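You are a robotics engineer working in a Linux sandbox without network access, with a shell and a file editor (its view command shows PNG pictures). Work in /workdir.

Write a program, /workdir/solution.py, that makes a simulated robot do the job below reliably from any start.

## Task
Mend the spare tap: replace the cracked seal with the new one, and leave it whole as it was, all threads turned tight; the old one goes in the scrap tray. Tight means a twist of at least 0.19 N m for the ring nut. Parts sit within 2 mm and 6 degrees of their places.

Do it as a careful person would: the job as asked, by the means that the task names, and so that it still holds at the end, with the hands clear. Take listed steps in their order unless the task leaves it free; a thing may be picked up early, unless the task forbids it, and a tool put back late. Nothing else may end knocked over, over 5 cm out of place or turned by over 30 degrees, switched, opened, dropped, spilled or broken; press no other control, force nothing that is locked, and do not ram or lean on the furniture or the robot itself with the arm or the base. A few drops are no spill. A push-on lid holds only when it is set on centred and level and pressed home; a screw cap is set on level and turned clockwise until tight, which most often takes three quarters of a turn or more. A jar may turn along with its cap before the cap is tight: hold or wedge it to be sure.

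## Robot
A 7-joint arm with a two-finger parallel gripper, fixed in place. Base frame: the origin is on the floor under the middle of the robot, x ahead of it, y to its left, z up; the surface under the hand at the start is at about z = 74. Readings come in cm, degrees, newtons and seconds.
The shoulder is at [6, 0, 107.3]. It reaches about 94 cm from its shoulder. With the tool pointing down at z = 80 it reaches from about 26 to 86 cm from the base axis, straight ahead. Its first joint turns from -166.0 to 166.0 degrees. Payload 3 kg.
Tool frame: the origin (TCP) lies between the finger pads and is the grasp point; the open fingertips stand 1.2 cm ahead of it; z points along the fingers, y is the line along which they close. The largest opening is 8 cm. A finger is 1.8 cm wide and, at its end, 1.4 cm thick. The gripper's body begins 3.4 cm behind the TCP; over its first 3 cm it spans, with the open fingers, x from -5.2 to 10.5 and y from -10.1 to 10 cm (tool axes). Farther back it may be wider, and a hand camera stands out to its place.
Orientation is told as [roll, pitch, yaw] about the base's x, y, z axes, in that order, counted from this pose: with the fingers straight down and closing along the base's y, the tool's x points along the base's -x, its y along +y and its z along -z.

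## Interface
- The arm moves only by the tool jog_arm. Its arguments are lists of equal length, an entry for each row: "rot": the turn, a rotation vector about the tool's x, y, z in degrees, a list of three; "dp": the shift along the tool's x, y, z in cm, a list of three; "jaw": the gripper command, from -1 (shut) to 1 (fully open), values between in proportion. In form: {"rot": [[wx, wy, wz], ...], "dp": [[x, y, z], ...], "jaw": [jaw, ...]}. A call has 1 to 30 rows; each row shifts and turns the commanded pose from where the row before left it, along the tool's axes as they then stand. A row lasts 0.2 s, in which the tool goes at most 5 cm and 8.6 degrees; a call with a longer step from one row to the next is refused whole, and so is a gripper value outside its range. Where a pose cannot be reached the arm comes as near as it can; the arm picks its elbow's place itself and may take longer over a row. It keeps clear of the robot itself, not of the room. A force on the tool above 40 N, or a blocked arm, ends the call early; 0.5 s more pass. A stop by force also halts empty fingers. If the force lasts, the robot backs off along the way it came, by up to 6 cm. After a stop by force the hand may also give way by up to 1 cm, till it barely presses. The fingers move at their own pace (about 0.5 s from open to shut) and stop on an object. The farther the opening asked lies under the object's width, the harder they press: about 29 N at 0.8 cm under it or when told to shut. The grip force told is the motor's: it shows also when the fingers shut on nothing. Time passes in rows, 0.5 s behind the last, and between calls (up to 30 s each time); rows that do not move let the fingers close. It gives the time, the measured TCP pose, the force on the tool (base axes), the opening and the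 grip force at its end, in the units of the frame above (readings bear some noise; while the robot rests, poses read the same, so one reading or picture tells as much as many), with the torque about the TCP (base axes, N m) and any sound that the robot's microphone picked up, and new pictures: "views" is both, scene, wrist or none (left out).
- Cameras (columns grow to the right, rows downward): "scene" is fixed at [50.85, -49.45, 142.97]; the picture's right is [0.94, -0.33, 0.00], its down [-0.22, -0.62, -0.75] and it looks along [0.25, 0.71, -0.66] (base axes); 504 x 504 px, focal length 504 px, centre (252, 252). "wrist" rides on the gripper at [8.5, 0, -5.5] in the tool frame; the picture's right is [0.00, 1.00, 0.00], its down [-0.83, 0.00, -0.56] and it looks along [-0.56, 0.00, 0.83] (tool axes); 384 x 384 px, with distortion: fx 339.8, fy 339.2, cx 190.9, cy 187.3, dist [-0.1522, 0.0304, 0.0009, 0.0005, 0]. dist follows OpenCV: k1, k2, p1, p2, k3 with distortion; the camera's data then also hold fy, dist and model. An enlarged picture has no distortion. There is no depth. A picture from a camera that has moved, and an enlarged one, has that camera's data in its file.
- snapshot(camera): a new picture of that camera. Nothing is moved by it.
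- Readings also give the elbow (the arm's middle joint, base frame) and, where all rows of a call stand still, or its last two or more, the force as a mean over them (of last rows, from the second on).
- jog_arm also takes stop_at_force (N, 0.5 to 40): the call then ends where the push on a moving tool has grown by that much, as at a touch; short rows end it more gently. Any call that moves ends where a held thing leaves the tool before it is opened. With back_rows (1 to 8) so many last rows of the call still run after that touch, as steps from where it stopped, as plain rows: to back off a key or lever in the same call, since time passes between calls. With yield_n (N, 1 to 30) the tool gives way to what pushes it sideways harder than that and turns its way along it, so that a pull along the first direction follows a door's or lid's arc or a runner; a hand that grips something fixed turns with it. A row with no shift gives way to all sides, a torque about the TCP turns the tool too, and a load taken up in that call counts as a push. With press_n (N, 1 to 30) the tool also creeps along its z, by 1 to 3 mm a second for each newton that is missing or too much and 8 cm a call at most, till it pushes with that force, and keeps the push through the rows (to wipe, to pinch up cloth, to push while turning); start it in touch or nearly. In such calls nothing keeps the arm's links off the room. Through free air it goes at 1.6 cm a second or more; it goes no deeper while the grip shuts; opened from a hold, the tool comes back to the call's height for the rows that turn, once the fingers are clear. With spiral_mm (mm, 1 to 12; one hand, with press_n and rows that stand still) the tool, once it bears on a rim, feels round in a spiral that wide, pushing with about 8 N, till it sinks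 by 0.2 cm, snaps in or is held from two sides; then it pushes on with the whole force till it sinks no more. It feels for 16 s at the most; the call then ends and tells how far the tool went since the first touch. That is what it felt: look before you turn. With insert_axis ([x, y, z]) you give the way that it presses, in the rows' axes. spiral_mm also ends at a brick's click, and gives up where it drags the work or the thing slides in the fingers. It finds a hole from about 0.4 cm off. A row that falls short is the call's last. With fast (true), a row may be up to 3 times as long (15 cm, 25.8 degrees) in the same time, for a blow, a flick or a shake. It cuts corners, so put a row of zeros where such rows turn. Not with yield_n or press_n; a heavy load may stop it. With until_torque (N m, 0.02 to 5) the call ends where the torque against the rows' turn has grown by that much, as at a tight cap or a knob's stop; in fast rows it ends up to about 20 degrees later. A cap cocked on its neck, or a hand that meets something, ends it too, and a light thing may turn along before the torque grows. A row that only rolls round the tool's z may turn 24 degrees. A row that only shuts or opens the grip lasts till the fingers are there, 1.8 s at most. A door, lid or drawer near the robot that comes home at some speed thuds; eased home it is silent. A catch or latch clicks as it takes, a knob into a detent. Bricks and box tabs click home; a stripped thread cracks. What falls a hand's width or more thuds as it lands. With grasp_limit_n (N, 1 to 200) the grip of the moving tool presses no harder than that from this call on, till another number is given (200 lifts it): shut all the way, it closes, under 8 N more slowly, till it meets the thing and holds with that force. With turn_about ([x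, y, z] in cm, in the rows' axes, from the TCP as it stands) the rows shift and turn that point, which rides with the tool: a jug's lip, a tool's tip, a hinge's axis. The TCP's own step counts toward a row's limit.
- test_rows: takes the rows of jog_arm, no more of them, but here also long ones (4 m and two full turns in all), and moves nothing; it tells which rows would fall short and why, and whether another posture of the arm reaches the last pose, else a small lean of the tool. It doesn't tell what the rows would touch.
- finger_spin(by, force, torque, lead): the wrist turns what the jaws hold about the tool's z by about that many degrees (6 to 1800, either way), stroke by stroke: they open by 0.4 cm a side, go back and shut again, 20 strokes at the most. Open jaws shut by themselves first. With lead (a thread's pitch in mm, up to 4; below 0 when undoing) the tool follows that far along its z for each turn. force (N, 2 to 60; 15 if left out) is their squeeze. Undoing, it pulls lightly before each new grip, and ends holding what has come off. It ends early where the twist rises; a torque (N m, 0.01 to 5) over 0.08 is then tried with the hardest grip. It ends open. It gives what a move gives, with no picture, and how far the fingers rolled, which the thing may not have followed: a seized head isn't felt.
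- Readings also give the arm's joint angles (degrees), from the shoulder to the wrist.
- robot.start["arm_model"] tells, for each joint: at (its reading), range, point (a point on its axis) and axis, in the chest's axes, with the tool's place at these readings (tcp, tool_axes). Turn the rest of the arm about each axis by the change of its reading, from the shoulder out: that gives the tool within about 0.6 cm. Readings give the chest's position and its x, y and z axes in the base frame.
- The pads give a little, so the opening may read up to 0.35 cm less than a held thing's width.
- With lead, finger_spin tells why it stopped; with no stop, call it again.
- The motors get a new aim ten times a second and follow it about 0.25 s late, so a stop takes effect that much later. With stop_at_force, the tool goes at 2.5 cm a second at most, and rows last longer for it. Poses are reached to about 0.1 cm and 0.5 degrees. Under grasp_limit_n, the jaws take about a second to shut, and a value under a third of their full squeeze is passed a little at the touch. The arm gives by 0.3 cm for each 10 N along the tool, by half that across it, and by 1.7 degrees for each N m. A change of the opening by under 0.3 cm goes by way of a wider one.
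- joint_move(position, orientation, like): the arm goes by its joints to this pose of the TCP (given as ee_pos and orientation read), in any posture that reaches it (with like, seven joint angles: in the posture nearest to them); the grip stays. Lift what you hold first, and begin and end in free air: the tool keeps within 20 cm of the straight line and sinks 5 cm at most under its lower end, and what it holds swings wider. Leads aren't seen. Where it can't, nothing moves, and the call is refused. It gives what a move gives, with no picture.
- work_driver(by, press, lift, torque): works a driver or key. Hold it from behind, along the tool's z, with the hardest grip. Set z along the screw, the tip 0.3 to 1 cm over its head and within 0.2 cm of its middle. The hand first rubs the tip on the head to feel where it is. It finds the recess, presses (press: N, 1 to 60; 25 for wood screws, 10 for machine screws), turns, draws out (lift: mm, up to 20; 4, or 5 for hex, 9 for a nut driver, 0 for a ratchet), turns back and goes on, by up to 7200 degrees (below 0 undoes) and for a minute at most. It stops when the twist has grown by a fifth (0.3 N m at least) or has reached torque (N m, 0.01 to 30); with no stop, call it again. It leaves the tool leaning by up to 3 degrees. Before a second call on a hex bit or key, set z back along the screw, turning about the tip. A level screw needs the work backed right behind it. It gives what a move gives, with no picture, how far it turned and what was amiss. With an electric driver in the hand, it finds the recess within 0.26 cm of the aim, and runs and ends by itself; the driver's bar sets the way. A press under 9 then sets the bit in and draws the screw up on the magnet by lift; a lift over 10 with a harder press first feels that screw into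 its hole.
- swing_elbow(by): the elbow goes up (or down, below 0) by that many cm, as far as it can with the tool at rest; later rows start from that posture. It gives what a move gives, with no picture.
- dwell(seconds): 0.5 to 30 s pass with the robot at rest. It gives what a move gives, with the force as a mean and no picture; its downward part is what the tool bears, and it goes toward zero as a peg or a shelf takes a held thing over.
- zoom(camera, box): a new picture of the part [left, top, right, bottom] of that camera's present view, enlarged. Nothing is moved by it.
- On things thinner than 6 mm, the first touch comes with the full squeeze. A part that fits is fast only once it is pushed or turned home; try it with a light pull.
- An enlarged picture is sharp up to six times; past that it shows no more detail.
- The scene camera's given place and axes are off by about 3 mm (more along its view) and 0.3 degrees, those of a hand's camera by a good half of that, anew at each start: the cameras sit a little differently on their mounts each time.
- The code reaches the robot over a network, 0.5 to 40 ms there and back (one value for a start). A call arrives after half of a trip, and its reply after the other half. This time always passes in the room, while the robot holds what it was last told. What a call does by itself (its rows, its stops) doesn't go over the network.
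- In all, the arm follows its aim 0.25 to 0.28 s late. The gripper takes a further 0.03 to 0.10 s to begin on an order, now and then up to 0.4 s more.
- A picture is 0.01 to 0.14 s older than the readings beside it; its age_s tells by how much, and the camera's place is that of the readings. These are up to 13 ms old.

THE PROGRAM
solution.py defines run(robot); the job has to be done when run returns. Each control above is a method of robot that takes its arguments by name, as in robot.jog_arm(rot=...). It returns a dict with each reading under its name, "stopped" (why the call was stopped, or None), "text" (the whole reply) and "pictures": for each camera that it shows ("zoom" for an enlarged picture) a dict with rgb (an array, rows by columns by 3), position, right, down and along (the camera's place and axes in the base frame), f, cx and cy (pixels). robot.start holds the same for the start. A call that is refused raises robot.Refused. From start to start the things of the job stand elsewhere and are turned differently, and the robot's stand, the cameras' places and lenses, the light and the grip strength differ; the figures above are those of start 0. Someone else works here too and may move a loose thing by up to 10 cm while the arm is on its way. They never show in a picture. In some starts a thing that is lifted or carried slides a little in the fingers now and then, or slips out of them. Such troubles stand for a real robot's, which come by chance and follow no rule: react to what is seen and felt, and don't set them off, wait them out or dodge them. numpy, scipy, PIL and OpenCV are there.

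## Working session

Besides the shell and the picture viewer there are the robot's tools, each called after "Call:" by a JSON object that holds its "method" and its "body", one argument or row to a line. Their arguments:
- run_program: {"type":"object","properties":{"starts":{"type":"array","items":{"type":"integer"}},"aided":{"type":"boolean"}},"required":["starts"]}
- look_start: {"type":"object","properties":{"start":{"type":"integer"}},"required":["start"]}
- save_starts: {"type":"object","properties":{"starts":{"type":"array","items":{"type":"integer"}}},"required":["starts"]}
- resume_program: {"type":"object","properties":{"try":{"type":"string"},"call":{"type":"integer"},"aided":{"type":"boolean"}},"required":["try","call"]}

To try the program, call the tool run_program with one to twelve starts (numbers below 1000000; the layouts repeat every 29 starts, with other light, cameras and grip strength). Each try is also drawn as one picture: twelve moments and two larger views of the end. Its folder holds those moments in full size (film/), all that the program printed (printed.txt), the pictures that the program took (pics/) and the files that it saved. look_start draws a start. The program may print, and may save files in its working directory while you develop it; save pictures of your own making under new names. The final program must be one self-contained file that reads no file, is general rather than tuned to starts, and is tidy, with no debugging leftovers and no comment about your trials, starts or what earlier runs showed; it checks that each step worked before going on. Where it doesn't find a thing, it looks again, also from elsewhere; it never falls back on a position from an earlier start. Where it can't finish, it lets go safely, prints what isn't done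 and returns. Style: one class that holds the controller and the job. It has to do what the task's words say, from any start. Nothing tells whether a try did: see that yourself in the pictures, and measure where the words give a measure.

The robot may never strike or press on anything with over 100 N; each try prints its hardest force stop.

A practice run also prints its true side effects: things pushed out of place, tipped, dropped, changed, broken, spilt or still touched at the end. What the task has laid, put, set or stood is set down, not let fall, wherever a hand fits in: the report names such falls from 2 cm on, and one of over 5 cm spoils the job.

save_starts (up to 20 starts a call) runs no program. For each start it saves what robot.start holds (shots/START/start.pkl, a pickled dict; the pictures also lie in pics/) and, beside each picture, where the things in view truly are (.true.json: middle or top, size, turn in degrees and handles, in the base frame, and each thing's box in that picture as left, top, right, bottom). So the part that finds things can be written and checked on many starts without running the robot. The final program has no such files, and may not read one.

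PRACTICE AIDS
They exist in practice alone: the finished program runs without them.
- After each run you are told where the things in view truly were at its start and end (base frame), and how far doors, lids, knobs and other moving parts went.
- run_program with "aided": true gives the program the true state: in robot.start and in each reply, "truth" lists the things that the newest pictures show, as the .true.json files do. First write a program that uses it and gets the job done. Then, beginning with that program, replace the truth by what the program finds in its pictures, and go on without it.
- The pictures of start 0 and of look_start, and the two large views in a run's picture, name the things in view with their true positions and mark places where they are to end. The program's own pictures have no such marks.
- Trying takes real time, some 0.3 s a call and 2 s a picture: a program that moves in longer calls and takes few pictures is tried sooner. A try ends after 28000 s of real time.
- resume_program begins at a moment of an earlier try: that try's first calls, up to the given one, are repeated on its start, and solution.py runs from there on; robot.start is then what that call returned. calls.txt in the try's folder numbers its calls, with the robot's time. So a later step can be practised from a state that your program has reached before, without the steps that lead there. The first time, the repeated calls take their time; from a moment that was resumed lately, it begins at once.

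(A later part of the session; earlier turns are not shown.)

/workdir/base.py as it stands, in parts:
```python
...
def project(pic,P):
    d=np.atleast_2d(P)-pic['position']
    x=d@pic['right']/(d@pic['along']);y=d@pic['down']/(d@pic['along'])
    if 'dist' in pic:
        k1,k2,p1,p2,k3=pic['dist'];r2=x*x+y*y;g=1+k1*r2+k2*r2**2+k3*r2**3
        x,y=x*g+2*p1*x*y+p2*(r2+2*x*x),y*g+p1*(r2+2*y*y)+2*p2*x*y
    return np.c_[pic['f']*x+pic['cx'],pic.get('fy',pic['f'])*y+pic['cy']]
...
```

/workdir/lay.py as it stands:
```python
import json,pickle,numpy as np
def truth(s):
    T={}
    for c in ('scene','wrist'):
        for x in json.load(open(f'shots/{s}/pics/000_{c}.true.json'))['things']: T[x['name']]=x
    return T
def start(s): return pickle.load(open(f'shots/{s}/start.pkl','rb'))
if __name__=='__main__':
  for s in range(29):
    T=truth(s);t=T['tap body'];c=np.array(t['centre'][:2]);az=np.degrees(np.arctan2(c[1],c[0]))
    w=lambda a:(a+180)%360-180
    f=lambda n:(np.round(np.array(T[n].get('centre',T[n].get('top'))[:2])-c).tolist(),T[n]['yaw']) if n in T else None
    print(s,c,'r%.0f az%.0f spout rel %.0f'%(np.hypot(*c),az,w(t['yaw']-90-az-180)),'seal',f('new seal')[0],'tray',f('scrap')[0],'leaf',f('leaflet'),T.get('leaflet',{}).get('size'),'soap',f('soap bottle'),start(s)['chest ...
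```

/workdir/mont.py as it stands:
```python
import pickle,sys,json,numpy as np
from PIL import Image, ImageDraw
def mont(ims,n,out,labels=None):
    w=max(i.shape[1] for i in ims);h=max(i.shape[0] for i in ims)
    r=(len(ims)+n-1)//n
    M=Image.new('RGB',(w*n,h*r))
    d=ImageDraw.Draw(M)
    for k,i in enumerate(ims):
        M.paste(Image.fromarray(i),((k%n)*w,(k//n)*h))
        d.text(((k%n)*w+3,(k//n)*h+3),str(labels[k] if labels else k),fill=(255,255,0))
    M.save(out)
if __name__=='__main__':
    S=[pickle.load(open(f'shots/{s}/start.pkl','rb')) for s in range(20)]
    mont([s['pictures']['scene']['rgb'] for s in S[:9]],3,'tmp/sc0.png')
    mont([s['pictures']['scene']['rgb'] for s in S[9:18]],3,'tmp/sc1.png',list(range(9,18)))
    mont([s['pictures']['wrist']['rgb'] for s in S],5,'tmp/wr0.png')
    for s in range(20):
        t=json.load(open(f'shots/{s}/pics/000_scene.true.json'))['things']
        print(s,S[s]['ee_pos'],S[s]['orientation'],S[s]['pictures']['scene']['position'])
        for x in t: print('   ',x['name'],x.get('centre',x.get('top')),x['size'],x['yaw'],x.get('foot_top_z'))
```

View /workdir/tmp/a.png

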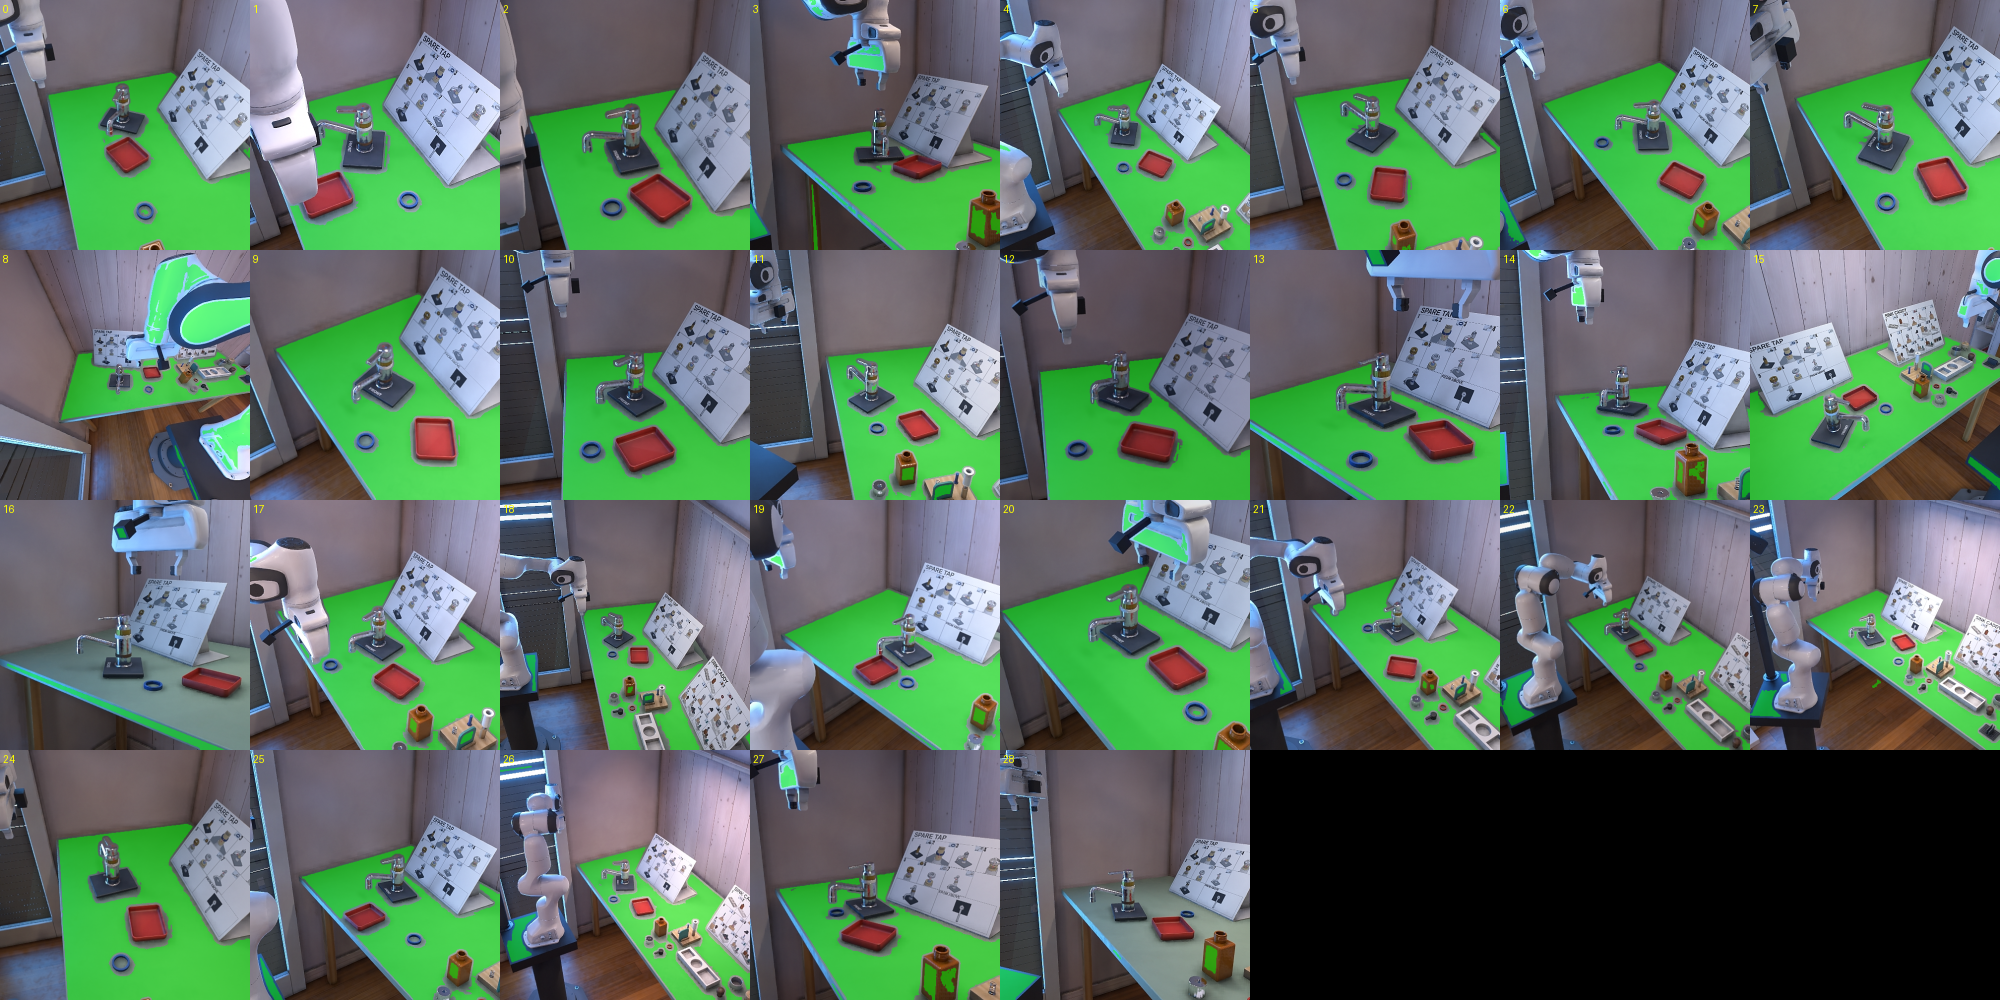

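View /workdir/tmp/b.png

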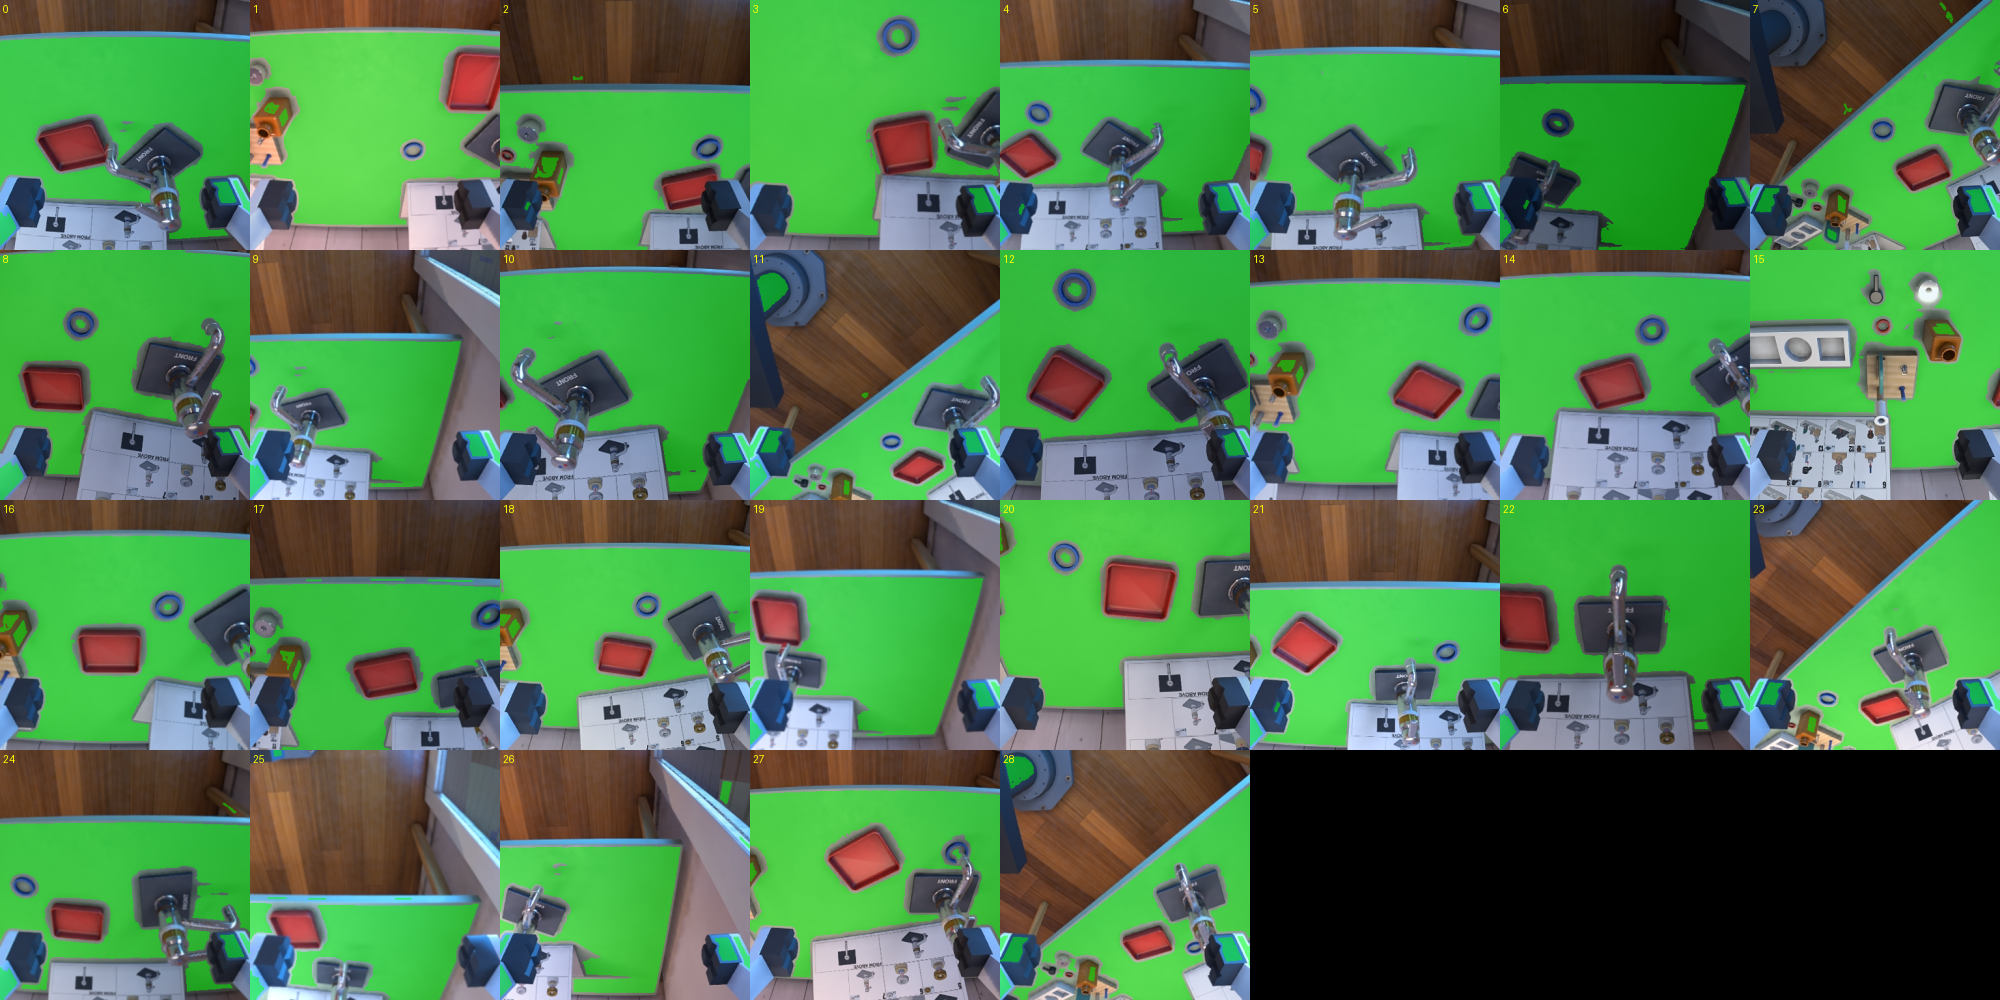

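```bash
cd /workdir && cat > t8.py <<'E'
from lay import *
from base import *
from mont import mont
import time
def logs(rgb,s): return np.log(cv2.GaussianBlur(rgb.astype(np.float32),(0,0),s)+8)
def table_mask(rgb):
    L=logs(rgb,1.5)
    g=np.sqrt(cv2.Sobel(L,-1,1,0)**2+cv2.Sobel(L,-1,0,1)**2)/8
    C=L[...,1]-(L[...,0]+L[...,2])/2
    gc=np.hypot(cv2.Sobel(C,-1,1,0),cv2.Sobel(C,-1,0,1))/8
    smooth=(g.max(2)<0.02)&(gc<0.008)
    n,lab,st,_=cv2.connectedComponentsWithStats(cv2.morphologyEx(smooth.astype(np.uint8),cv2.MORPH_OPEN,np.ones((3,3))),connectivity=4)
    area=st[:,4].astype(float);area[0]=0;mean=lambda v:np.bincount(lab.ravel(),v.ravel())/np.maximum(st[:,4],1)
    gi=mean(C);rb=mean(L[...,0]-L[...,2])
    ref=np.argmax(area*np.clip(gi+.01,0,.06))
    keep=(area>0.012*lab.size)&(np.abs(gi-gi[ref])<0.04)&(np.abs(rb-rb[ref])<0.25)
    return keep[lab]&(C>gi[ref]-0.075)
G=np.arange(-100,110.1,1.);X,Y=np.meshgrid(G,G,indexing='ij')
def flat(pic,img,z):
    P=np.c_[X.ravel(),Y.ravel(),np.full(X.size,z)];d=P-pic['position'];a=d@pic['along']
    ok=a>0.75*np.linalg.norm(d,axis=1);uv=np.full((len(P),2),-9,np.float32);uv[ok]=project(pic,P[ok])
    uv=uv.reshape(X.shape+(2,))
    return cv2.remap(img.astype(np.float32),uv[...,0],uv[...,1],cv2.INTER_LINEAR)
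def rect(l,w,a,n=15):
    k=np.arange(-n,n+1);x,y=np.meshgrid(k,k,indexing='ij');c,s=np.cos(np.radians(a)),np.sin(np.radians(a))
    return np.maximum(np.abs(x*c+y*s)-l/2,np.abs(y*c-x*s)-w/2)
def plate(pics):
    dark=0;tab=0;red=0
    for p in pics:
        t=table_mask(p['rgb']);L=logs(p['rgb'],1);d=L-np.median(L[t],0)
        dk=(d[...,1]<-0.25)&(np.abs(d[...,0]-d[...,1]-.1)<.3)&(np.abs(d[...,2]-d[...,1]-.15)<.3)&~t
        rd=(d[...,0]-d[...,1]>0.6)&(d[...,1]-d[...,2]<0.25)
        tab=np.maximum(tab,flat(p,t,74));dark=np.maximum(dark,flat(p,dk,75.2));red=np.maximum(red,flat(p,rd,75.5))
    out=[]
    for img,(l,w) in ((dark*(1-tab),(12,16)),(red*(1-tab),(11,13))):
      S=[]
      for a in range(0,180,6):
        d=rect(l,w,a);i=np.clip(.5-d,0,1);o=((d>1)&(d<5))*1.;e=((d>.3)&(d<2.5))*1.
        f=lambda m,k:cv2.filter2D(m,-1,(k/k.sum()).astype(np.float32))
        S.append((f(img,i)-f(img,e))*(0.2+f(tab,o)))
      S=np.array(S)*(np.hypot(X-6,Y)<95);k=np.unravel_index(S.argmax(),S.shape);c=np.array([G[k[1]],G[k[2]]])
      out.append((c,k[0]*6,S.max(),(S*(np.hypot(X-c[0],Y-c[1])>12)).max()))
    return out
if __name__=='__main__':
  for s in range(29):
    st=start(s);T=truth(s);t0=time.time();r=[]
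    for pics in ([st['pictures']['scene']],list(st['pictures'].values())):
        (c,a,s1,s2),(c2,a2,s3,s4)=plate(pics)
        r.append('%s %3.0f %.2f %.2f | %s %3.0f %.2f %.2f'%(c-T['tap body']['centre'][:2],(a-T['tap body']['yaw'])%180-90,s1,s2,c2-T['scrap']['top'][:2],(a2-T['scrap']['yaw'])%180-90,s3,s4))
    print(s,r,'%.1f'%(time.time()-t0))
E
python3 t8.py
```

```text
0 ['[ 2.3 -2.7]  87 0.46 0.38 | [ 0.3 -0.6]  -5 0.84 0.01', '[-2.7  2.3]  87 0.61 0.35 | [ 0.3 -0.6]   1 0.89 0.00'] 2.0
1 ['[-2.1 -2.8] -89 0.58 0.28 | [-0.4 -1. ]  13 0.58 0.00', '[-2.1 -2.8] -89 0.59 0.36 | [ 0.6 -1. ]   7 0.69 0.00'] 2.0
2 ['[-0.7 -2.5]   3 0.60 0.37 | [-0.4  0. ]  -5 0.80 0.02', '[-0.7 -2.5]   3 0.62 0.32 | [-0.4  0. ]  -5 0.77 0.02'] 1.9
3 ['[-4.4  1.5] -84 0.37 0.27 | [-2.4 -0.4]  89 0.44 0.02', '[-3.4  2.5]  78 0.41 0.27 | [-1.4  0.6]  83 0.62 0.01'] 2.2
4 ['[-2.6 -2.5]  85 0.62 0.26 | [0.2 0.2]  -1 0.81 0.00', '[-0.6 -0.5]   7 0.67 0.25 | [ 0.2 -0.8]  -1 0.86 0.00'] 2.0
5 ['[-4.1 -1.6] -89 0.66 0.34 | [-0.9  1.2]   3 0.92 0.00', '[-1.1  0.4]   1 0.81 0.28 | [-0.9  1.2]  -3 0.97 0.00'] 2.1
6 ['[-1.6 -1.6]   2 0.69 0.26 | [-0.2 -0.7]  -3 0.84 0.00', '[-0.6 -0.6]   2 0.77 0.26 | [-0.2 -0.7]  -3 0.84 0.00'] 2.2
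7 ['[ 0.  -1.9]  10 0.71 0.32 | [-0.8  0.2]   3 0.92 0.01', '[ 0.  -0.9]  -2 0.80 0.30 | [0.2 0.2]   3 0.95 0.01'] 1.6
8 ['[-1.7  1.2]  11 0.53 0.31 | [-0.9  0.9]  -3 0.49 0.00', '[-0.7  0.2]  11 0.71 0.34 | [ 0.1 -0.1]  -3 0.82 0.01'] 1.4
9 ['[-0.9 -1.6]  12 0.64 0.29 | [0.2 0. ]   0 1.01 0.00', '[-0.9 -0.6]   0 0.78 0.28 | [0.2 0. ]   0 1.03 0.00'] 1.6
10 ['[ 0.2 -3.5]  79 0.54 0.37 | [0.4 1. ]  -3 0.88 0.01', '[ 0.2 -0.5]   1 0.77 0.30 | [0.4 0. ]  -3 0.94 0.00'] 1.8
11 ['[ 1.2 -1.2] -10 0.63 0.33 | [-0.1 -0.5]  -2 0.79 0.00', '[ 1.2 -1.2]  -4 0.65 0.33 | [-0.1 -0.5]  -2 0.85 0.01'] 2.0
12 ['[ 0.8 -3.4]  69 0.54 0.37 | [-0.2  1.2]   0 0.80 0.00', '[ 1.8 -2.4]  87 0.61 0.34 | [-0.2  0.2]   0 0.95 0.00'] 1.7
13 ['[-1.4 -4.5] -83 0.50 0.31 | [-0.2 -0.9]  -2 0.64 0.02', '[-1.4 -3.5] -89 0.61 0.31 | [0.8 0.1]   4 0.78 0.02'] 1.9
14 ['[ 2.2 -3.8] -78 0.39 0.29 | [ 0.5 -1.7] -90 0.39 0.07', '[ 0.2 -1.8]  48 0.49 0.28 | [-0.5  2.3] -90 0.56 0.07'] 2.0
15 ['[-1.5  1.3]   8 0.63 0.28 | [ 0.3 -0.2]   5 0.55 0.02', '[-1.5  1.3]   8 0.63 0.40 | [ 0.3 -0.2]   5 0.57 0.01'] 2.2
16 ['[-3.5 -2. ] -88 0.56 0.31 | [-1.8 -0.1]   6 0.53 0.03', '[-2.5 -2. ] -82 0.62 0.29 | [ 2.2 -0.1]  -6 0.69 0.04'] 2.1
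17 ['[-1.2 -4.5]  75 0.49 0.22 | [-0.8 -1. ]  -4 0.81 0.01', '[-1.2 -3.5]  75 0.60 0.27 | [0.2 0. ]  -4 0.87 0.01'] 2.0
18 ['[-0.8 23.2] -28 0.57 0.50 | [-0.6  0.1]   0 0.61 0.01', '[-2.8 -1.8] -88 0.63 0.58 | [0.4 0.1]   6 0.84 0.01'] 2.2
19 ['[-0.3 -2.5] -85 0.42 0.22 | [0.4 0.4] -83 0.60 0.00', '[0.7 0.5]  11 0.67 0.25 | [0.4 0.4]   1 0.71 0.00'] 2.2
20 ['[ 0.4 -3.9] -82 0.50 0.31 | [0.7 0. ]   0 0.82 0.01', '[-0.6 -2.9]  86 0.66 0.31 | [0.7 0. ]   0 0.94 0.01'] 2.2
21 ['[ 1.4 -4.5] -73 0.42 0.27 | [0.9 0.5]  87 0.73 0.02', '[-0.6 -0.5]  -1 0.52 0.37 | [0.9 0.5]   3 0.91 0.02'] 2.3
22 ['[-0.6 -3.3]  89 0.51 0.31 | [-0.6  0.7]  -1 0.56 0.01', '[ 0.4 -0.3]  -1 0.80 0.30 | [0.4 0.7]  -1 0.78 0.01'] 2.3
23 ['[ 0.2 -2. ]  -3 0.58 0.27 | [-0.2 -0.1]  -4 0.59 0.00', '[-0.8 -1. ]   3 0.79 0.27 | [-0.2 -0.1]  -4 0.61 0.02'] 1.9
24 ['[-0.4 -2.2]  -6 0.65 0.42 | [-0.2 -0.2]   1 0.90 0.00', '[-0.4 -0.2]  -6 0.73 0.36 | [ 0.8 -0.2]   1 0.90 0.00'] 2.0
25 ['[-1.6 -4.3] -80 0.59 0.29 | [0.2 0.4] -87 0.55 0.00', '[-0.6 -1.3]  10 0.64 0.21 | [1.2 0.4]   9 0.64 0.00'] 2.0
26 ['[-1.9 -2. ]  86 0.54 0.30 | [1.1 0.7]   1 0.71 0.00', '[0.1 0. ]   2 0.72 0.30 | [1.1 0.7]   1 0.71 0.00'] 2.1
27 ['[-33.   -1.7]   1 0.31 0.30 | [-0.8 -1.1]  11 0.60 0.01', '[0.  0.3]   1 0.60 0.33 | [ 0.2 -0.1]   5 0.80 0.00'] 2.0
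28 ['[ 0.5 -2.7]  -2 0.54 0.27 | [ 0.8 -2. ]  -8 0.56 0.08', '[-0.5  0.3]   4 0.66 0.29 | [ 1.8 -2. ]  88 0.66 0.08'] 2.2
```

```bash
mkdir -p /workdir/src && cd /workdir && cat > src/b_geom.py <<'E'
# ---------------------------------------------------------------- geometry

def turn(axis, degrees):
    return Rotation.from_euler(axis, degrees, degrees=True).as_matrix()


def heading(azimuth):
    return turn('z', azimuth)[:, 0]


def azimuth_of(vector):
    return np.degrees(np.arctan2(vector[1], vector[0]))


def wrap(degrees):
    return (degrees + 180) % 360 - 180


def angle_between(a, b):
    return np.degrees(Rotation.from_matrix(a.T @ b).magnitude())


def lean_of(axes):
    """How far a part's own z is from upright, in degrees."""
    return np.degrees(np.arccos(np.clip(axes[2, 2], -1, 1)))


def at_height(point, z):
    return np.array([point[0], point[1], z], float)


def hand(azimuth, tilt=0.0):
    """Tool axes: fingers down, leaned by tilt toward azimuth, the camera on the other side."""
    return turn('z', azimuth) @ turn('y', -tilt) @ TOOL_DOWN


def side_hand(azimuth, tilt):
    """Tool axes: fingers leaned by tilt toward azimuth, the camera on top."""
    return hand(azimuth + 180, -tilt)


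def displaced(pose, frame, change):
    """A pose (origin, axes) shifted by change[:3] and turned by change[3:] along frame's axes."""
    spin = Rotation.from_rotvec(change[..., 3:] @ frame.T, degrees=True).as_matrix()
    return pose[0] + change[..., :3] @ frame.T, spin @ pose[1]


def circle(radius, z, wall=0, count=40, centre=(0, 0)):
    """Edge samples (point, tangent, facing). An edge at the foot of an outer (1) or inner (-1)
    wall shows only where that wall faces the camera."""
    a = np.linspace(0, 2 * np.pi, count, endpoint=False)
    out = np.c_[np.cos(a), np.sin(a), 0 * a]
    return np.stack([out * radius + [*centre, z], np.cross(UP, out), out * wall], axis=1)


def segment(a, b, count, facing=(0, 0, 0)):
    a, b = np.array(a, float), np.array(b, float)
    points = a + np.outer((np.arange(count) + 0.5) / count, b - a)
    along = (b - a) / np.linalg.norm(b - a)
    return np.stack([points, 0 * points + along, 0 * points + facing], axis=1)


def rectangle(length, width, z, count, wall=0):
    corners = [np.array([x * length / 2, y * width / 2, z]) for x, y in ((1, 1), (-1, 1), (-1, -1), (1, -1))]
    return np.concatenate([segment(a, b, count, wall * np.cross(b - a, UP) / np.linalg.norm(b - a))
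                           for a, b in zip(corners, corners[1:] + corners[:1])])


E
cat > src/c_vision.py <<'E'
# ---------------------------------------------------------------- pictures

def project(view, points):
    """Pixel coordinates of base-frame points."""
    local = (np.asarray(points) - view['origin']) @ view['axes']
    depth = np.maximum(local[..., 2], 0.01)
    x, y = np.clip(local[..., 0] / depth, -3, 3), np.clip(local[..., 1] / depth, -3, 3)
    k1, k2, p1, p2 = view['dist'][:4]
    r2 = np.minimum(x * x + y * y, 1.0)
    gain = 1 + k1 * r2 + k2 * r2 * r2
    x, y = x * gain + 2 * p1 * x * y + p2 * (r2 + 2 * x * x), y * gain + p1 * (r2 + 2 * y * y) + 2 * p2 * x * y
    return np.stack([x, y], axis=-1) * view['focal'] + view['centre']


def on_plane(view, pixel, z):
    """Where the ray through a pixel of an undistorted picture meets the height z."""
    ray = view['axes'] @ np.r_[(pixel - view['centre']) / view['focal'], 1]
    return view['origin'] + ray * (z - view['origin'][2]) / ray[2]


def sample(image, pixels):
    pixels = np.asarray(pixels, np.float32)
    flat = pixels.reshape(-1, pixels.shape[-2], 2)
    values = cv2.remap(np.asarray(image, np.float32), flat, None, cv2.INTER_LINEAR)
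    return values.reshape(pixels.shape[:-1] + image.shape[2:])


def log_colour(view, blur):
    return np.log(cv2.GaussianBlur(view['rgb'].astype(np.float32), (0, 0), blur) + 8)


def slopes(image):
    return cv2.Sobel(image, -1, 1, 0) / 8, cv2.Sobel(image, -1, 0, 1) / 8


def table_mask(view):
    """Pixels of the bare table top: the large, smooth, greenish patches."""
    colour = log_colour(view, 1.5)
    green = colour[..., 1] - (colour[..., 0] + colour[..., 2]) / 2
    smooth = (np.hypot(*slopes(colour)).max(axis=2) < 0.02) & (np.hypot(*slopes(green)) < 0.008)
    smooth = cv2.morphologyEx(smooth.astype(np.uint8), cv2.MORPH_OPEN, np.ones((3, 3)))
    labels = cv2.connectedComponents(smooth, connectivity=4)[1]
    area = np.bincount(labels.ravel())
    tint, warmth = (np.bincount(labels.ravel(), v.ravel()) / np.maximum(area, 1)
                    for v in (green, colour[..., 0] - colour[..., 2]))
    area[0] = 0
    main = np.argmax(area * np.clip(tint + 0.01, 0, 0.06))
    alike = (area > 0.012 * labels.size) & (abs(tint - tint[main]) < 0.04) & (abs(warmth - warmth[main]) < 0.25)
    return alike[labels] & (green > tint[main] - 0.075)


def find_dots(view, distance):
    """Pixel centres of the lever's red and blue dot, seen from about that distance, or None."""
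    size = 2 * DOT_RADIUS * view['focal'][0] / distance
    r, g, b = np.moveaxis(log_colour(view, 1.0), 2, 0)
    found = []
    for strength in (r - (g + b) / 2, b - (r + g) / 2):
        spots = []
        for level in np.arange(0.2, 1.1, 0.07):
            for contour in cv2.findContours((strength > level).astype(np.uint8), cv2.RETR_LIST, cv2.CHAIN_APPROX_NONE)[0]:
                if not max(8, 1.2 * size) < len(contour) < 4.5 * size:
                    continue
                centre, (minor, major), angle = cv2.fitEllipse(contour)
                if 0.75 < major / size < 1.3 and minor > 0.25 * major:
                    local = (contour[:, 0] - centre) @ turn('z', angle)[:2, :2] / [minor, major]
                    roughness = np.std(np.linalg.norm(local, axis=1)) * 2 * minor
                    if roughness < 0.35 + 0.012 * size:
                        spots.append((roughness + 2 * abs(major / size - 1), np.array(centre)))
        found.append(spots)
    pairs = [(a + b, red, blue) for a, red in found[0] for b, blue in found[1]
             if 0.45 < np.linalg.norm(red - blue) / size * 2 * DOT_RADIUS / DOT_GAP < 1.3]
    return np.array(min(pairs, key=lambda pair: pair[0])[1:]) if pairs else None


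def outline_pixels(view, edges, pose):
    """Pixels, unit normals and visibility of a part's edge samples at one pose or at many."""
    origin, back = pose[0][..., None, :], np.swapaxes(pose[1], -1, -2)
    points = edges[:, 0] @ back + origin
    pixels = project(view, points)
    along = project(view, points + 0.02 * edges[:, 1] @ back) - pixels
    normals = along[..., ::-1] * [1, -1] / (np.linalg.norm(along, axis=-1, keepdims=True) + 1e-9)
    sight = view['origin'] - points
    facing = np.sum(edges[:, 2] @ back * sight, axis=-1) / np.linalg.norm(sight, axis=-1)
    inside = np.all((pixels > 2) & (pixels < len(view['rgb']) - 3), axis=-1)
    return pixels, normals, inside & ((facing > 0.08) | ~edges[:, 2].any(axis=1))


def edge_contrast(gradient, pixels, normals):
    """The colour step across the normals, less the step along them."""
    gx, gy = sample(gradient[0], pixels), sample(gradient[1], pixels)
    nx, ny = normals[..., :1].astype(np.float32), normals[..., 1:].astype(np.float32)
    across, along = np.linalg.norm(gx * nx + gy * ny, axis=-1), np.linalg.norm(gx * ny - gy * nx, axis=-1)
    return np.maximum(across - along, 0)


def colour_gradient(view, blur):
    return [g * 2.5 * np.hypot(blur, 1) for g in slopes(log_colour(view, blur))]


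def search_outline(view, edges, pose, frame, reach, step, keep=1):
    """The poses, on a grid round pose, at which a part's edges best match the picture.
    reach and step each hold three shifts and three turns along frame's axes."""
    ranges = [np.arange(-round(r / s), round(r / s) + 1) * s if r else [0.0] for r, s in zip(reach, step)]
    changes = np.stack(np.meshgrid(*ranges), axis=-1).reshape(-1, 6)
    scale = view['focal'][0] / np.linalg.norm(pose[0] - view['origin'])
    gradient = colour_gradient(view, max(1.0, 0.45 * scale * max(step[:3])))
    scores = []
    for chunk in np.array_split(changes, 1 + len(changes) // 2000):
        pixels, normals, shown = outline_pixels(view, edges, displaced(pose, frame, chunk))
        contrast = edge_contrast(gradient, pixels, normals)
        scores.append(np.sum(shown * contrast / (contrast + 0.15), axis=1) / np.maximum(shown.sum(axis=1), len(edges) / 2))
    scores, best = np.concatenate(scores), []
    for _ in range(keep):
        change = changes[scores.argmax()]
        best.append(displaced(pose, frame, change))
        scores[np.linalg.norm(changes[:, :3] - change[:3], axis=1) < 2] = -1
    return best


def fit_outline(views, edges, pose, frame, spread):
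    """Draws a part's edges onto those in the pictures; spread is how far each of the six
    coordinates may be off. Returns the pose and the share of the edges that were found."""
    spread, change, share = np.array(spread, float), np.zeros(6), 0.0
    gradients = [colour_gradient(view, 1.0) for view in views]
    for window in (0.2, 0.15, 0.1, 0.08, 0.06, 0.05, 0.05):
        rows, targets, hits, count = [np.eye(6)], [-change / np.maximum(spread, 1e-9)], 0, 0
        for view, gradient in zip(views, gradients):
            scale = view['focal'][0] / np.linalg.norm(pose[0] - view['origin'])
            span = max(2.0, window * scale)
            pixels, normals, shown = outline_pixels(view, edges, displaced(pose, frame, change))
            nudged = outline_pixels(view, edges, displaced(pose, frame, change + 0.01 * np.diag(spread)))[0]
            jacobian = np.sum((nudged - pixels) * normals, axis=-1).T / 0.01
            offsets = np.linspace(-1.5, 1.5, 49) * span
            profile = edge_contrast(gradient, pixels[:, None] + offsets[:, None] * normals[:, None], normals[:, None])
            peaks = (profile[:, 1:-1] > profile[:, :-2]) & (profile[:, 1:-1] >= profile[:, 2:])
            merit = peaks * profile[:, 1:-1] * np.exp(-0.5 * (offsets[1:-1] / span) ** 2)
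            index = merit.argmax(axis=1) + 1
            offset, contrast = offsets[index], profile[np.arange(len(index)), index] * peaks.any(axis=1)
            weight = shown * contrast / (contrast + 0.1) / (1 + (2.5 * offset / span) ** 2)
            gain = np.sqrt(weight) / (0.04 * scale)
            rows.append(jacobian * gain[:, None])
            targets.append(offset * gain)
            hits += np.sum(shown & (contrast > 0.05) & (abs(offset) < max(1.2, 0.04 * scale)))
            count += max(shown.sum(), len(edges) / 3)
        change += spread * np.linalg.lstsq(np.vstack(rows), np.concatenate(targets), rcond=None)[0]
        share = hits / count
    return displaced(pose, frame, change), share


E
cat > src/a0.py <<'E'
import cv2
import numpy as np
from scipy.spatial.transform import Rotation
UP=np.array([0,0,1.]);TOOL_DOWN=np.diag([-1.,1,-1]);DOT_RADIUS=0.28;DOT_GAP=0.98
E
cat > vis.py <<'E'
# dev helpers around the solution's vision code
import pickle,json,glob,os
from PIL import Image
from mont import mont
exec(''.join(open('/workdir/src/'+f).read() for f in ('a0.py','b_geom.py','c_vision.py')))
np.set_printoptions(precision=3,suppress=True,linewidth=160)
I3=np.eye(3)
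def mkview(p,he=np.zeros(6)):
    ax=np.array([p['right'],p['down'],p['along']]).T;ax=Rotation.from_matrix(ax).as_matrix()
    return dict(rgb=p['rgb'],origin=np.array(p['position'])+ax@he[:3],axes=ax@Rotation.from_rotvec(he[3:],degrees=True).as_matrix(),focal=np.array([p['f'],p.get('fy',p['f'])]),centre=np.array([p['cx'],p['cy']]),dist=np.array(p.get('dist',np.zeros(5))),tcp=p.get('tcp'),R=p.get('R'))
def load(f,he=np.zeros(6)): return mkview(pickle.load(open(f+'.pkl','rb')),he)
def overlay(view,edges,pose,k=2):
    im=cv2.resize(view['rgb'],None,fx=k,fy=k,interpolation=cv2.INTER_CUBIC);px,n,sh=outline_pixels(view,edges,pose)
    for u in px[sh]: cv2.circle(im,tuple(((u+.5)*k-.5).round().astype(int).tolist()),1,(255,255,0),-1)
    return im
def resid(view,edges,pose,w=0.15):
    scale=view['focal'][0]/np.linalg.norm(pose[0]-view['origin']);px,n,sh=outline_pixels(view,edges,pose);o=np.linspace(-w,w,61)*scale
    pr=edge_contrast(colour_gradient(view,1),px[:,None]+o[:,None]*n[:,None],n[:,None]);r=o[pr.argmax(1)]/scale;ok=sh&(pr.max(1)>.1)
    return (round(float(np.median(r[ok])),3),round(float(np.median(abs(r[ok]-np.median(r[ok])))),3),int(ok.sum())) if ok.any() else None
E
cat > t9.py <<'E'
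from vis import *
from scipy.optimize import least_squares
HE={}
ims=[]
for s in (0,2,7,8,15,25):
    d=f'runs/017_start{s}';T=json.load(open(d+'/truth.json'));obs=[];A=np.array(T['tap body']['centre']);A[2]=91.6;ph=T['tap body']['yaw']-90
    for i in range(6):
        v=load(f'{d}/c{i}');D=find_dots(v,np.linalg.norm(A-v['origin']))
        if D is None: print('none',s,i);continue
        obs.append((v,D))
    def res(x,pr=True):
        out=[]
        for v,D in obs:
            w=dict(v,origin=v['origin']+v['axes']@x[6:9],axes=v['axes']@Rotation.from_rotvec(x[9:],degrees=True).as_matrix())
            out+=list((project(w,x[:6].reshape(2,3))-D).ravel()*np.linalg.norm(A-v['origin'])/v['focal'][0]/.01)
        return np.r_[out,x[6:]/.2] if pr else np.array(out)
    x=least_squares(res,np.r_[A,A+.1,np.zeros(6)]).x;HE[s]=x[6:]
    V=[load(f'{d}/f{i}',x[6:]) for i in range(6)]
    E=np.concatenate([rectangle(12,16,1.2,25),rectangle(12,16,0,12,1)])
    E=rectangle(12,16,1.2,25)
    pose=(at_height(A,74),turn('z',ph))
    p,sh=fit_outline(V,E,pose,I3,[.3,.3,.3,0,0,2])
    print(s,'rms %.3f'%(0.1*np.sqrt(np.mean(res(x,False)**2))),x[6:],'dots',(x[:3]+x[3:6])/2-A,'plate',p[0]-pose[0],'%.1f %.2f'%(wrap(azimuth_of(p[1][:,0])-ph),sh))
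    print('   ',[resid(v,E,p,.25) for v in V])
    if s==0: ims=[overlay(v,E,p) for v in V]
pickle.dump(HE,open('tmp/he017.pkl','wb'))
mont(ims[:4],2,'tmp/a.png')
E
python3 t9.py
```

```text
none 0 2
0 rms 0.040 [ 0.003  0.138 -0.013  0.205  0.189 -0.006] dots [-0.064 -0.163  0.038] plate [ 0.047 -0.098 -0.166] -0.1 0.78
    [(-0.075, 0.033, 86), (0.004, 0.025, 46), (0.025, 0.033, 93), (0.067, 0.033, 73), (-0.008, 0.042, 89), (-0.012, 0.05, 40)]
2 rms 0.084 [ 0.149 -0.063 -0.036 -0.154 -0.012  0.016] dots [-0.148 -0.072  0.009] plate [-0.007 -0.103  0.04 ] -0.3 0.75
    [(0.008, 0.033, 87), (0.0, 0.05, 51), (0.0, 0.033, 94), (0.0, 0.037, 94), (-0.05, 0.042, 69), (0.017, 0.008, 39)]
7 rms 0.278 [ 0.04  -0.298 -0.303 -0.012  0.053 -0.068] dots [-0.059  0.096 -0.138] plate [ 0.083 -0.009 -0.169] 0.5 0.65
    [(-0.058, 0.033, 90), (0.067, 0.183, 57), (-0.083, 0.117, 94), (-0.046, 0.046, 62), (-0.142, 0.05, 87), (0.008, 0.067, 38)]
8 rms 0.107 [-0.113 -0.086 -0.198 -0.08  -0.211  0.002] dots [-0.177  0.028 -0.05 ] plate [-0.048 -0.007 -0.1  ] -0.6 0.69
    [(-0.042, 0.025, 79), (0.033, 0.058, 62), (0.033, 0.033, 94), (0.017, 0.1, 71), (0.058, 0.05, 91), (-0.017, 0.062, 34)]
none 15 3
15 rms 0.022 [-0.07  -0.064 -0.023 -0.081  0.21  -0.001] dots [-0.231 -0.164 -0.056] plate [-0.086 -0.139 -0.094] 0.5 0.72
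    [(-0.008, 0.042, 88), (-0.008, 0.042, 59), (0.008, 0.025, 94), (0.083, 0.075, 95), (0.008, 0.025, 73), (-0.058, 0.025, 38)]
25 rms 0.154 [-0.233  0.097  0.225  0.444  0.456  0.02 ] dots [-0.217 -0.023  0.192] plate [-0.052 -0.149  0.114] -0.6 0.56
    [(0.058, 0.058, 69), (-0.042, 0.058, 58), (0.067, 0.1, 93), (-0.008, 0.067, 79), (-0.033, 0.1, 91), (-0.042, 0.042, 28)]
```

View /workdir/tmp/a.png

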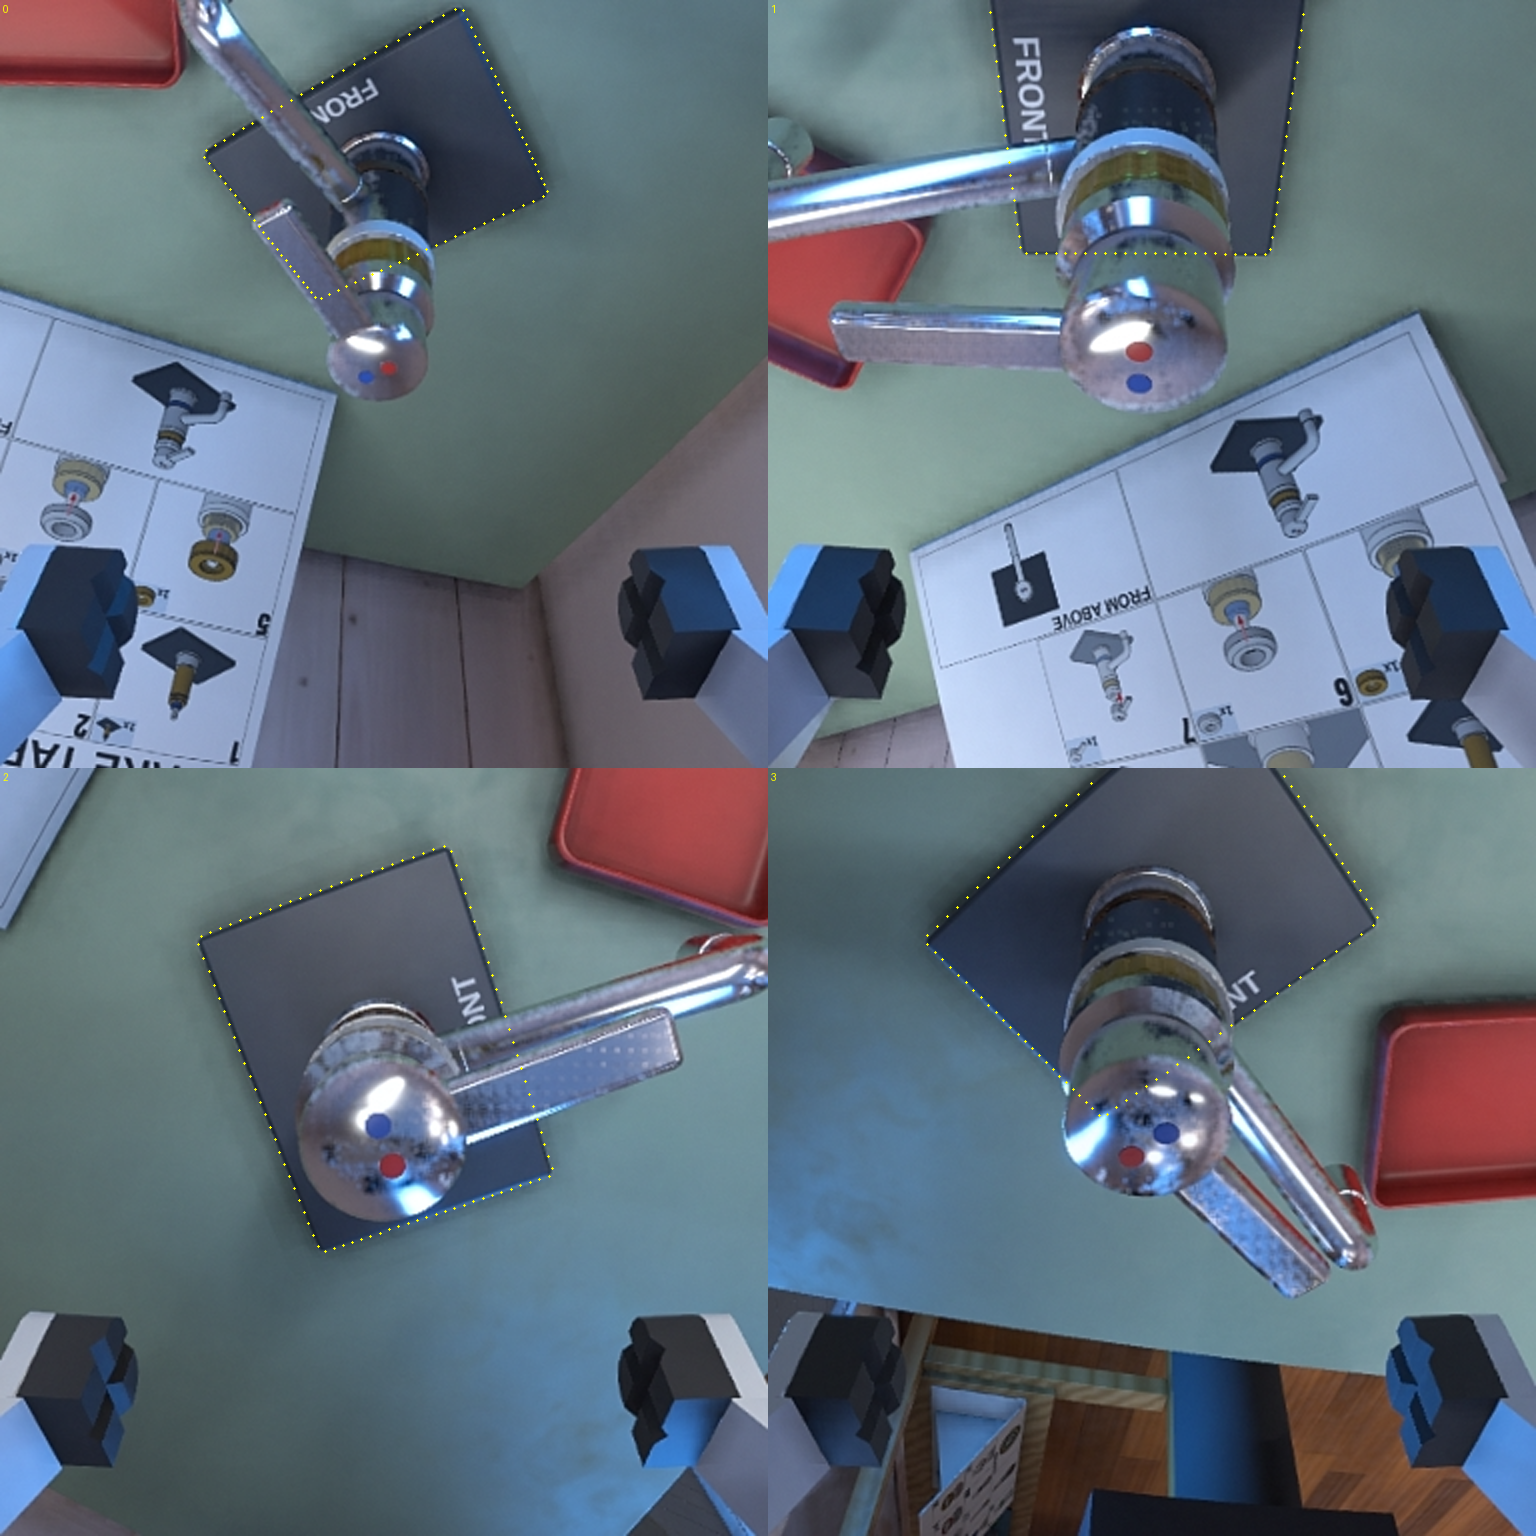

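```bash
cd /workdir && cat > t10.py <<'E'
from vis import *
from scipy.optimize import least_squares
ims=[]
for s in (7,25,8):
    d=f'runs/017_start{s}';T=json.load(open(d+'/truth.json'));obs=[];A=np.array(T['tap body']['centre']);A[2]=91.6;ph=T['tap body']['yaw']-90
    for i in range(6):
        v=load(f'{d}/c{i}');D=find_dots(v,np.linalg.norm(A-v['origin']))
        obs.append((v,D));a=pickle.load(open(f'{d}/c{i}.pkl','rb'));b=pickle.load(open(f'{d}/f{i}.pkl','rb'))
        print(s,i,a['position']-b['position'],a['along']-b['along'],a['age_s'],'mid',(on_plane(v,D[0],91.6)+on_plane(v,D[1],91.6))/2-A,np.linalg.norm(on_plane(v,D[0],91.6)-on_plane(v,D[1],91.6)))
        if s==7:
            im=v['rgb'].copy()
            for u in D: cv2.circle(im,tuple(u.round().astype(int).tolist()),2,(255,255,0),-1)
            ims.append(im)
ims+=[load('runs/017_start0/c2')['rgb'],load('runs/017_start15/c3')['rgb']]
mont(ims,4,'tmp/a.png')
E
python3 t10.py; sed -n 8,30p runs/017_start25/calls.txt
```

```text
7 0 [ 0.    0.   -0.01] [-0.  0.  0.] 0.112 mid [0.007 0.313 0.   ] 1.0103814200598333
7 1 [-0.01  0.01  0.  ] [ 0. -0.  0.] 0.109 mid [0.23  0.164 0.   ] 1.0071086544317283
7 2 [0. 0. 0.] [-0.  0.  0.] 0.106 mid [-0.297  0.15   0.   ] 1.0216442702349646
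7 3 [ 0.    0.   -0.01] [-0.  0.  0.] 0.108 mid [-0.151 -0.179  0.   ] 1.0145491652679741
7 4 [0.   0.   0.02] [0. 0. 0.] 0.111 mid [-0.193  0.398  0.   ] 1.0231691355935537
7 5 [ 0.    0.   -0.01] [-0. -0.  0.] 0.126 mid [-0.128  0.388  0.   ] 1.0324305843784432
25 0 [-0.01  0.    0.01] [0. 0. 0.] 0.109 mid [0.093 0.15  0.   ] 1.012930414520714
25 1 [-0.01  0.   -0.03] [ 0.  0. -0.] 0.08 mid [ 0.014 -0.077  0.   ] 1.025351389790624
25 2 [ 0.   -0.01  0.01] [0. 0. 0.] 0.084 mid [-0.361 -0.019  0.   ] 1.0223412623796237
25 3 [0.01 0.03 0.01] [ 0.  0. -0.] 0.088 mid [-0.347 -0.173  0.   ] 1.0320760495571895
25 4 [ 0.01 -0.01  0.01] [-0.  0.  0.] 0.102 mid [-0.144  0.169  0.   ] 1.0170239732910331
25 5 [-0.01  0.02  0.  ] [-0.  0. -0.] 0.078 mid [-0.04   0.336  0.   ] 1.0368388531820965
8 0 [ 0.    0.   -0.01] [ 0. -0.  0.] 0.032 mid [-0.318  0.18   0.   ] 0.9697409056233935
8 1 [ 0.   -0.02 -0.01] [0.    0.001 0.   ] 0.049 mid [-0.106  0.18   0.   ] 0.9618887794587866
8 2 [0.   0.   0.01] [0.    0.001 0.   ] 0.022 mid [-0.296 -0.069  0.   ] 0.9559105443687104
8 3 [ 0.   -0.01  0.01] [-0.  0. -0.] 0.034 mid [-0.125 -0.157  0.   ] 0.9782688232169593
8 4 [0.01 0.   0.  ] [-0.  0. -0.] 0.029 mid [-0.364  0.097  0.   ] 0.9729846421770761
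8 5 [0.   0.   0.01] [-0.  0. -0.] 0.034 mid [-0.307  0.14   0.   ] 0.9666889573785831
8 7.9 s snapshot
9 10.5 s joint_move
10 10.6 s snapshot
11 10.6 s zoom
12 13.3 s jog_arm
13 13.3 s snapshot
14 13.3 s zoom
15 18.6 s jog_arm
16 18.7 s snapshot
17 18.7 s zoom
18 21.9 s jog_arm
19 21.9 s snapshot
20 21.9 s zoom
21 26.3 s jog_arm
22 26.3 s snapshot
23 26.4 s zoom
24 28.1 s jog_arm
25 28.2 s snapshot
26 28.2 s zoom
27 30.8 s joint_move
28 30.8 s snapshot
29 32.2 s jog_arm
30 32.9 s jog_arm
```

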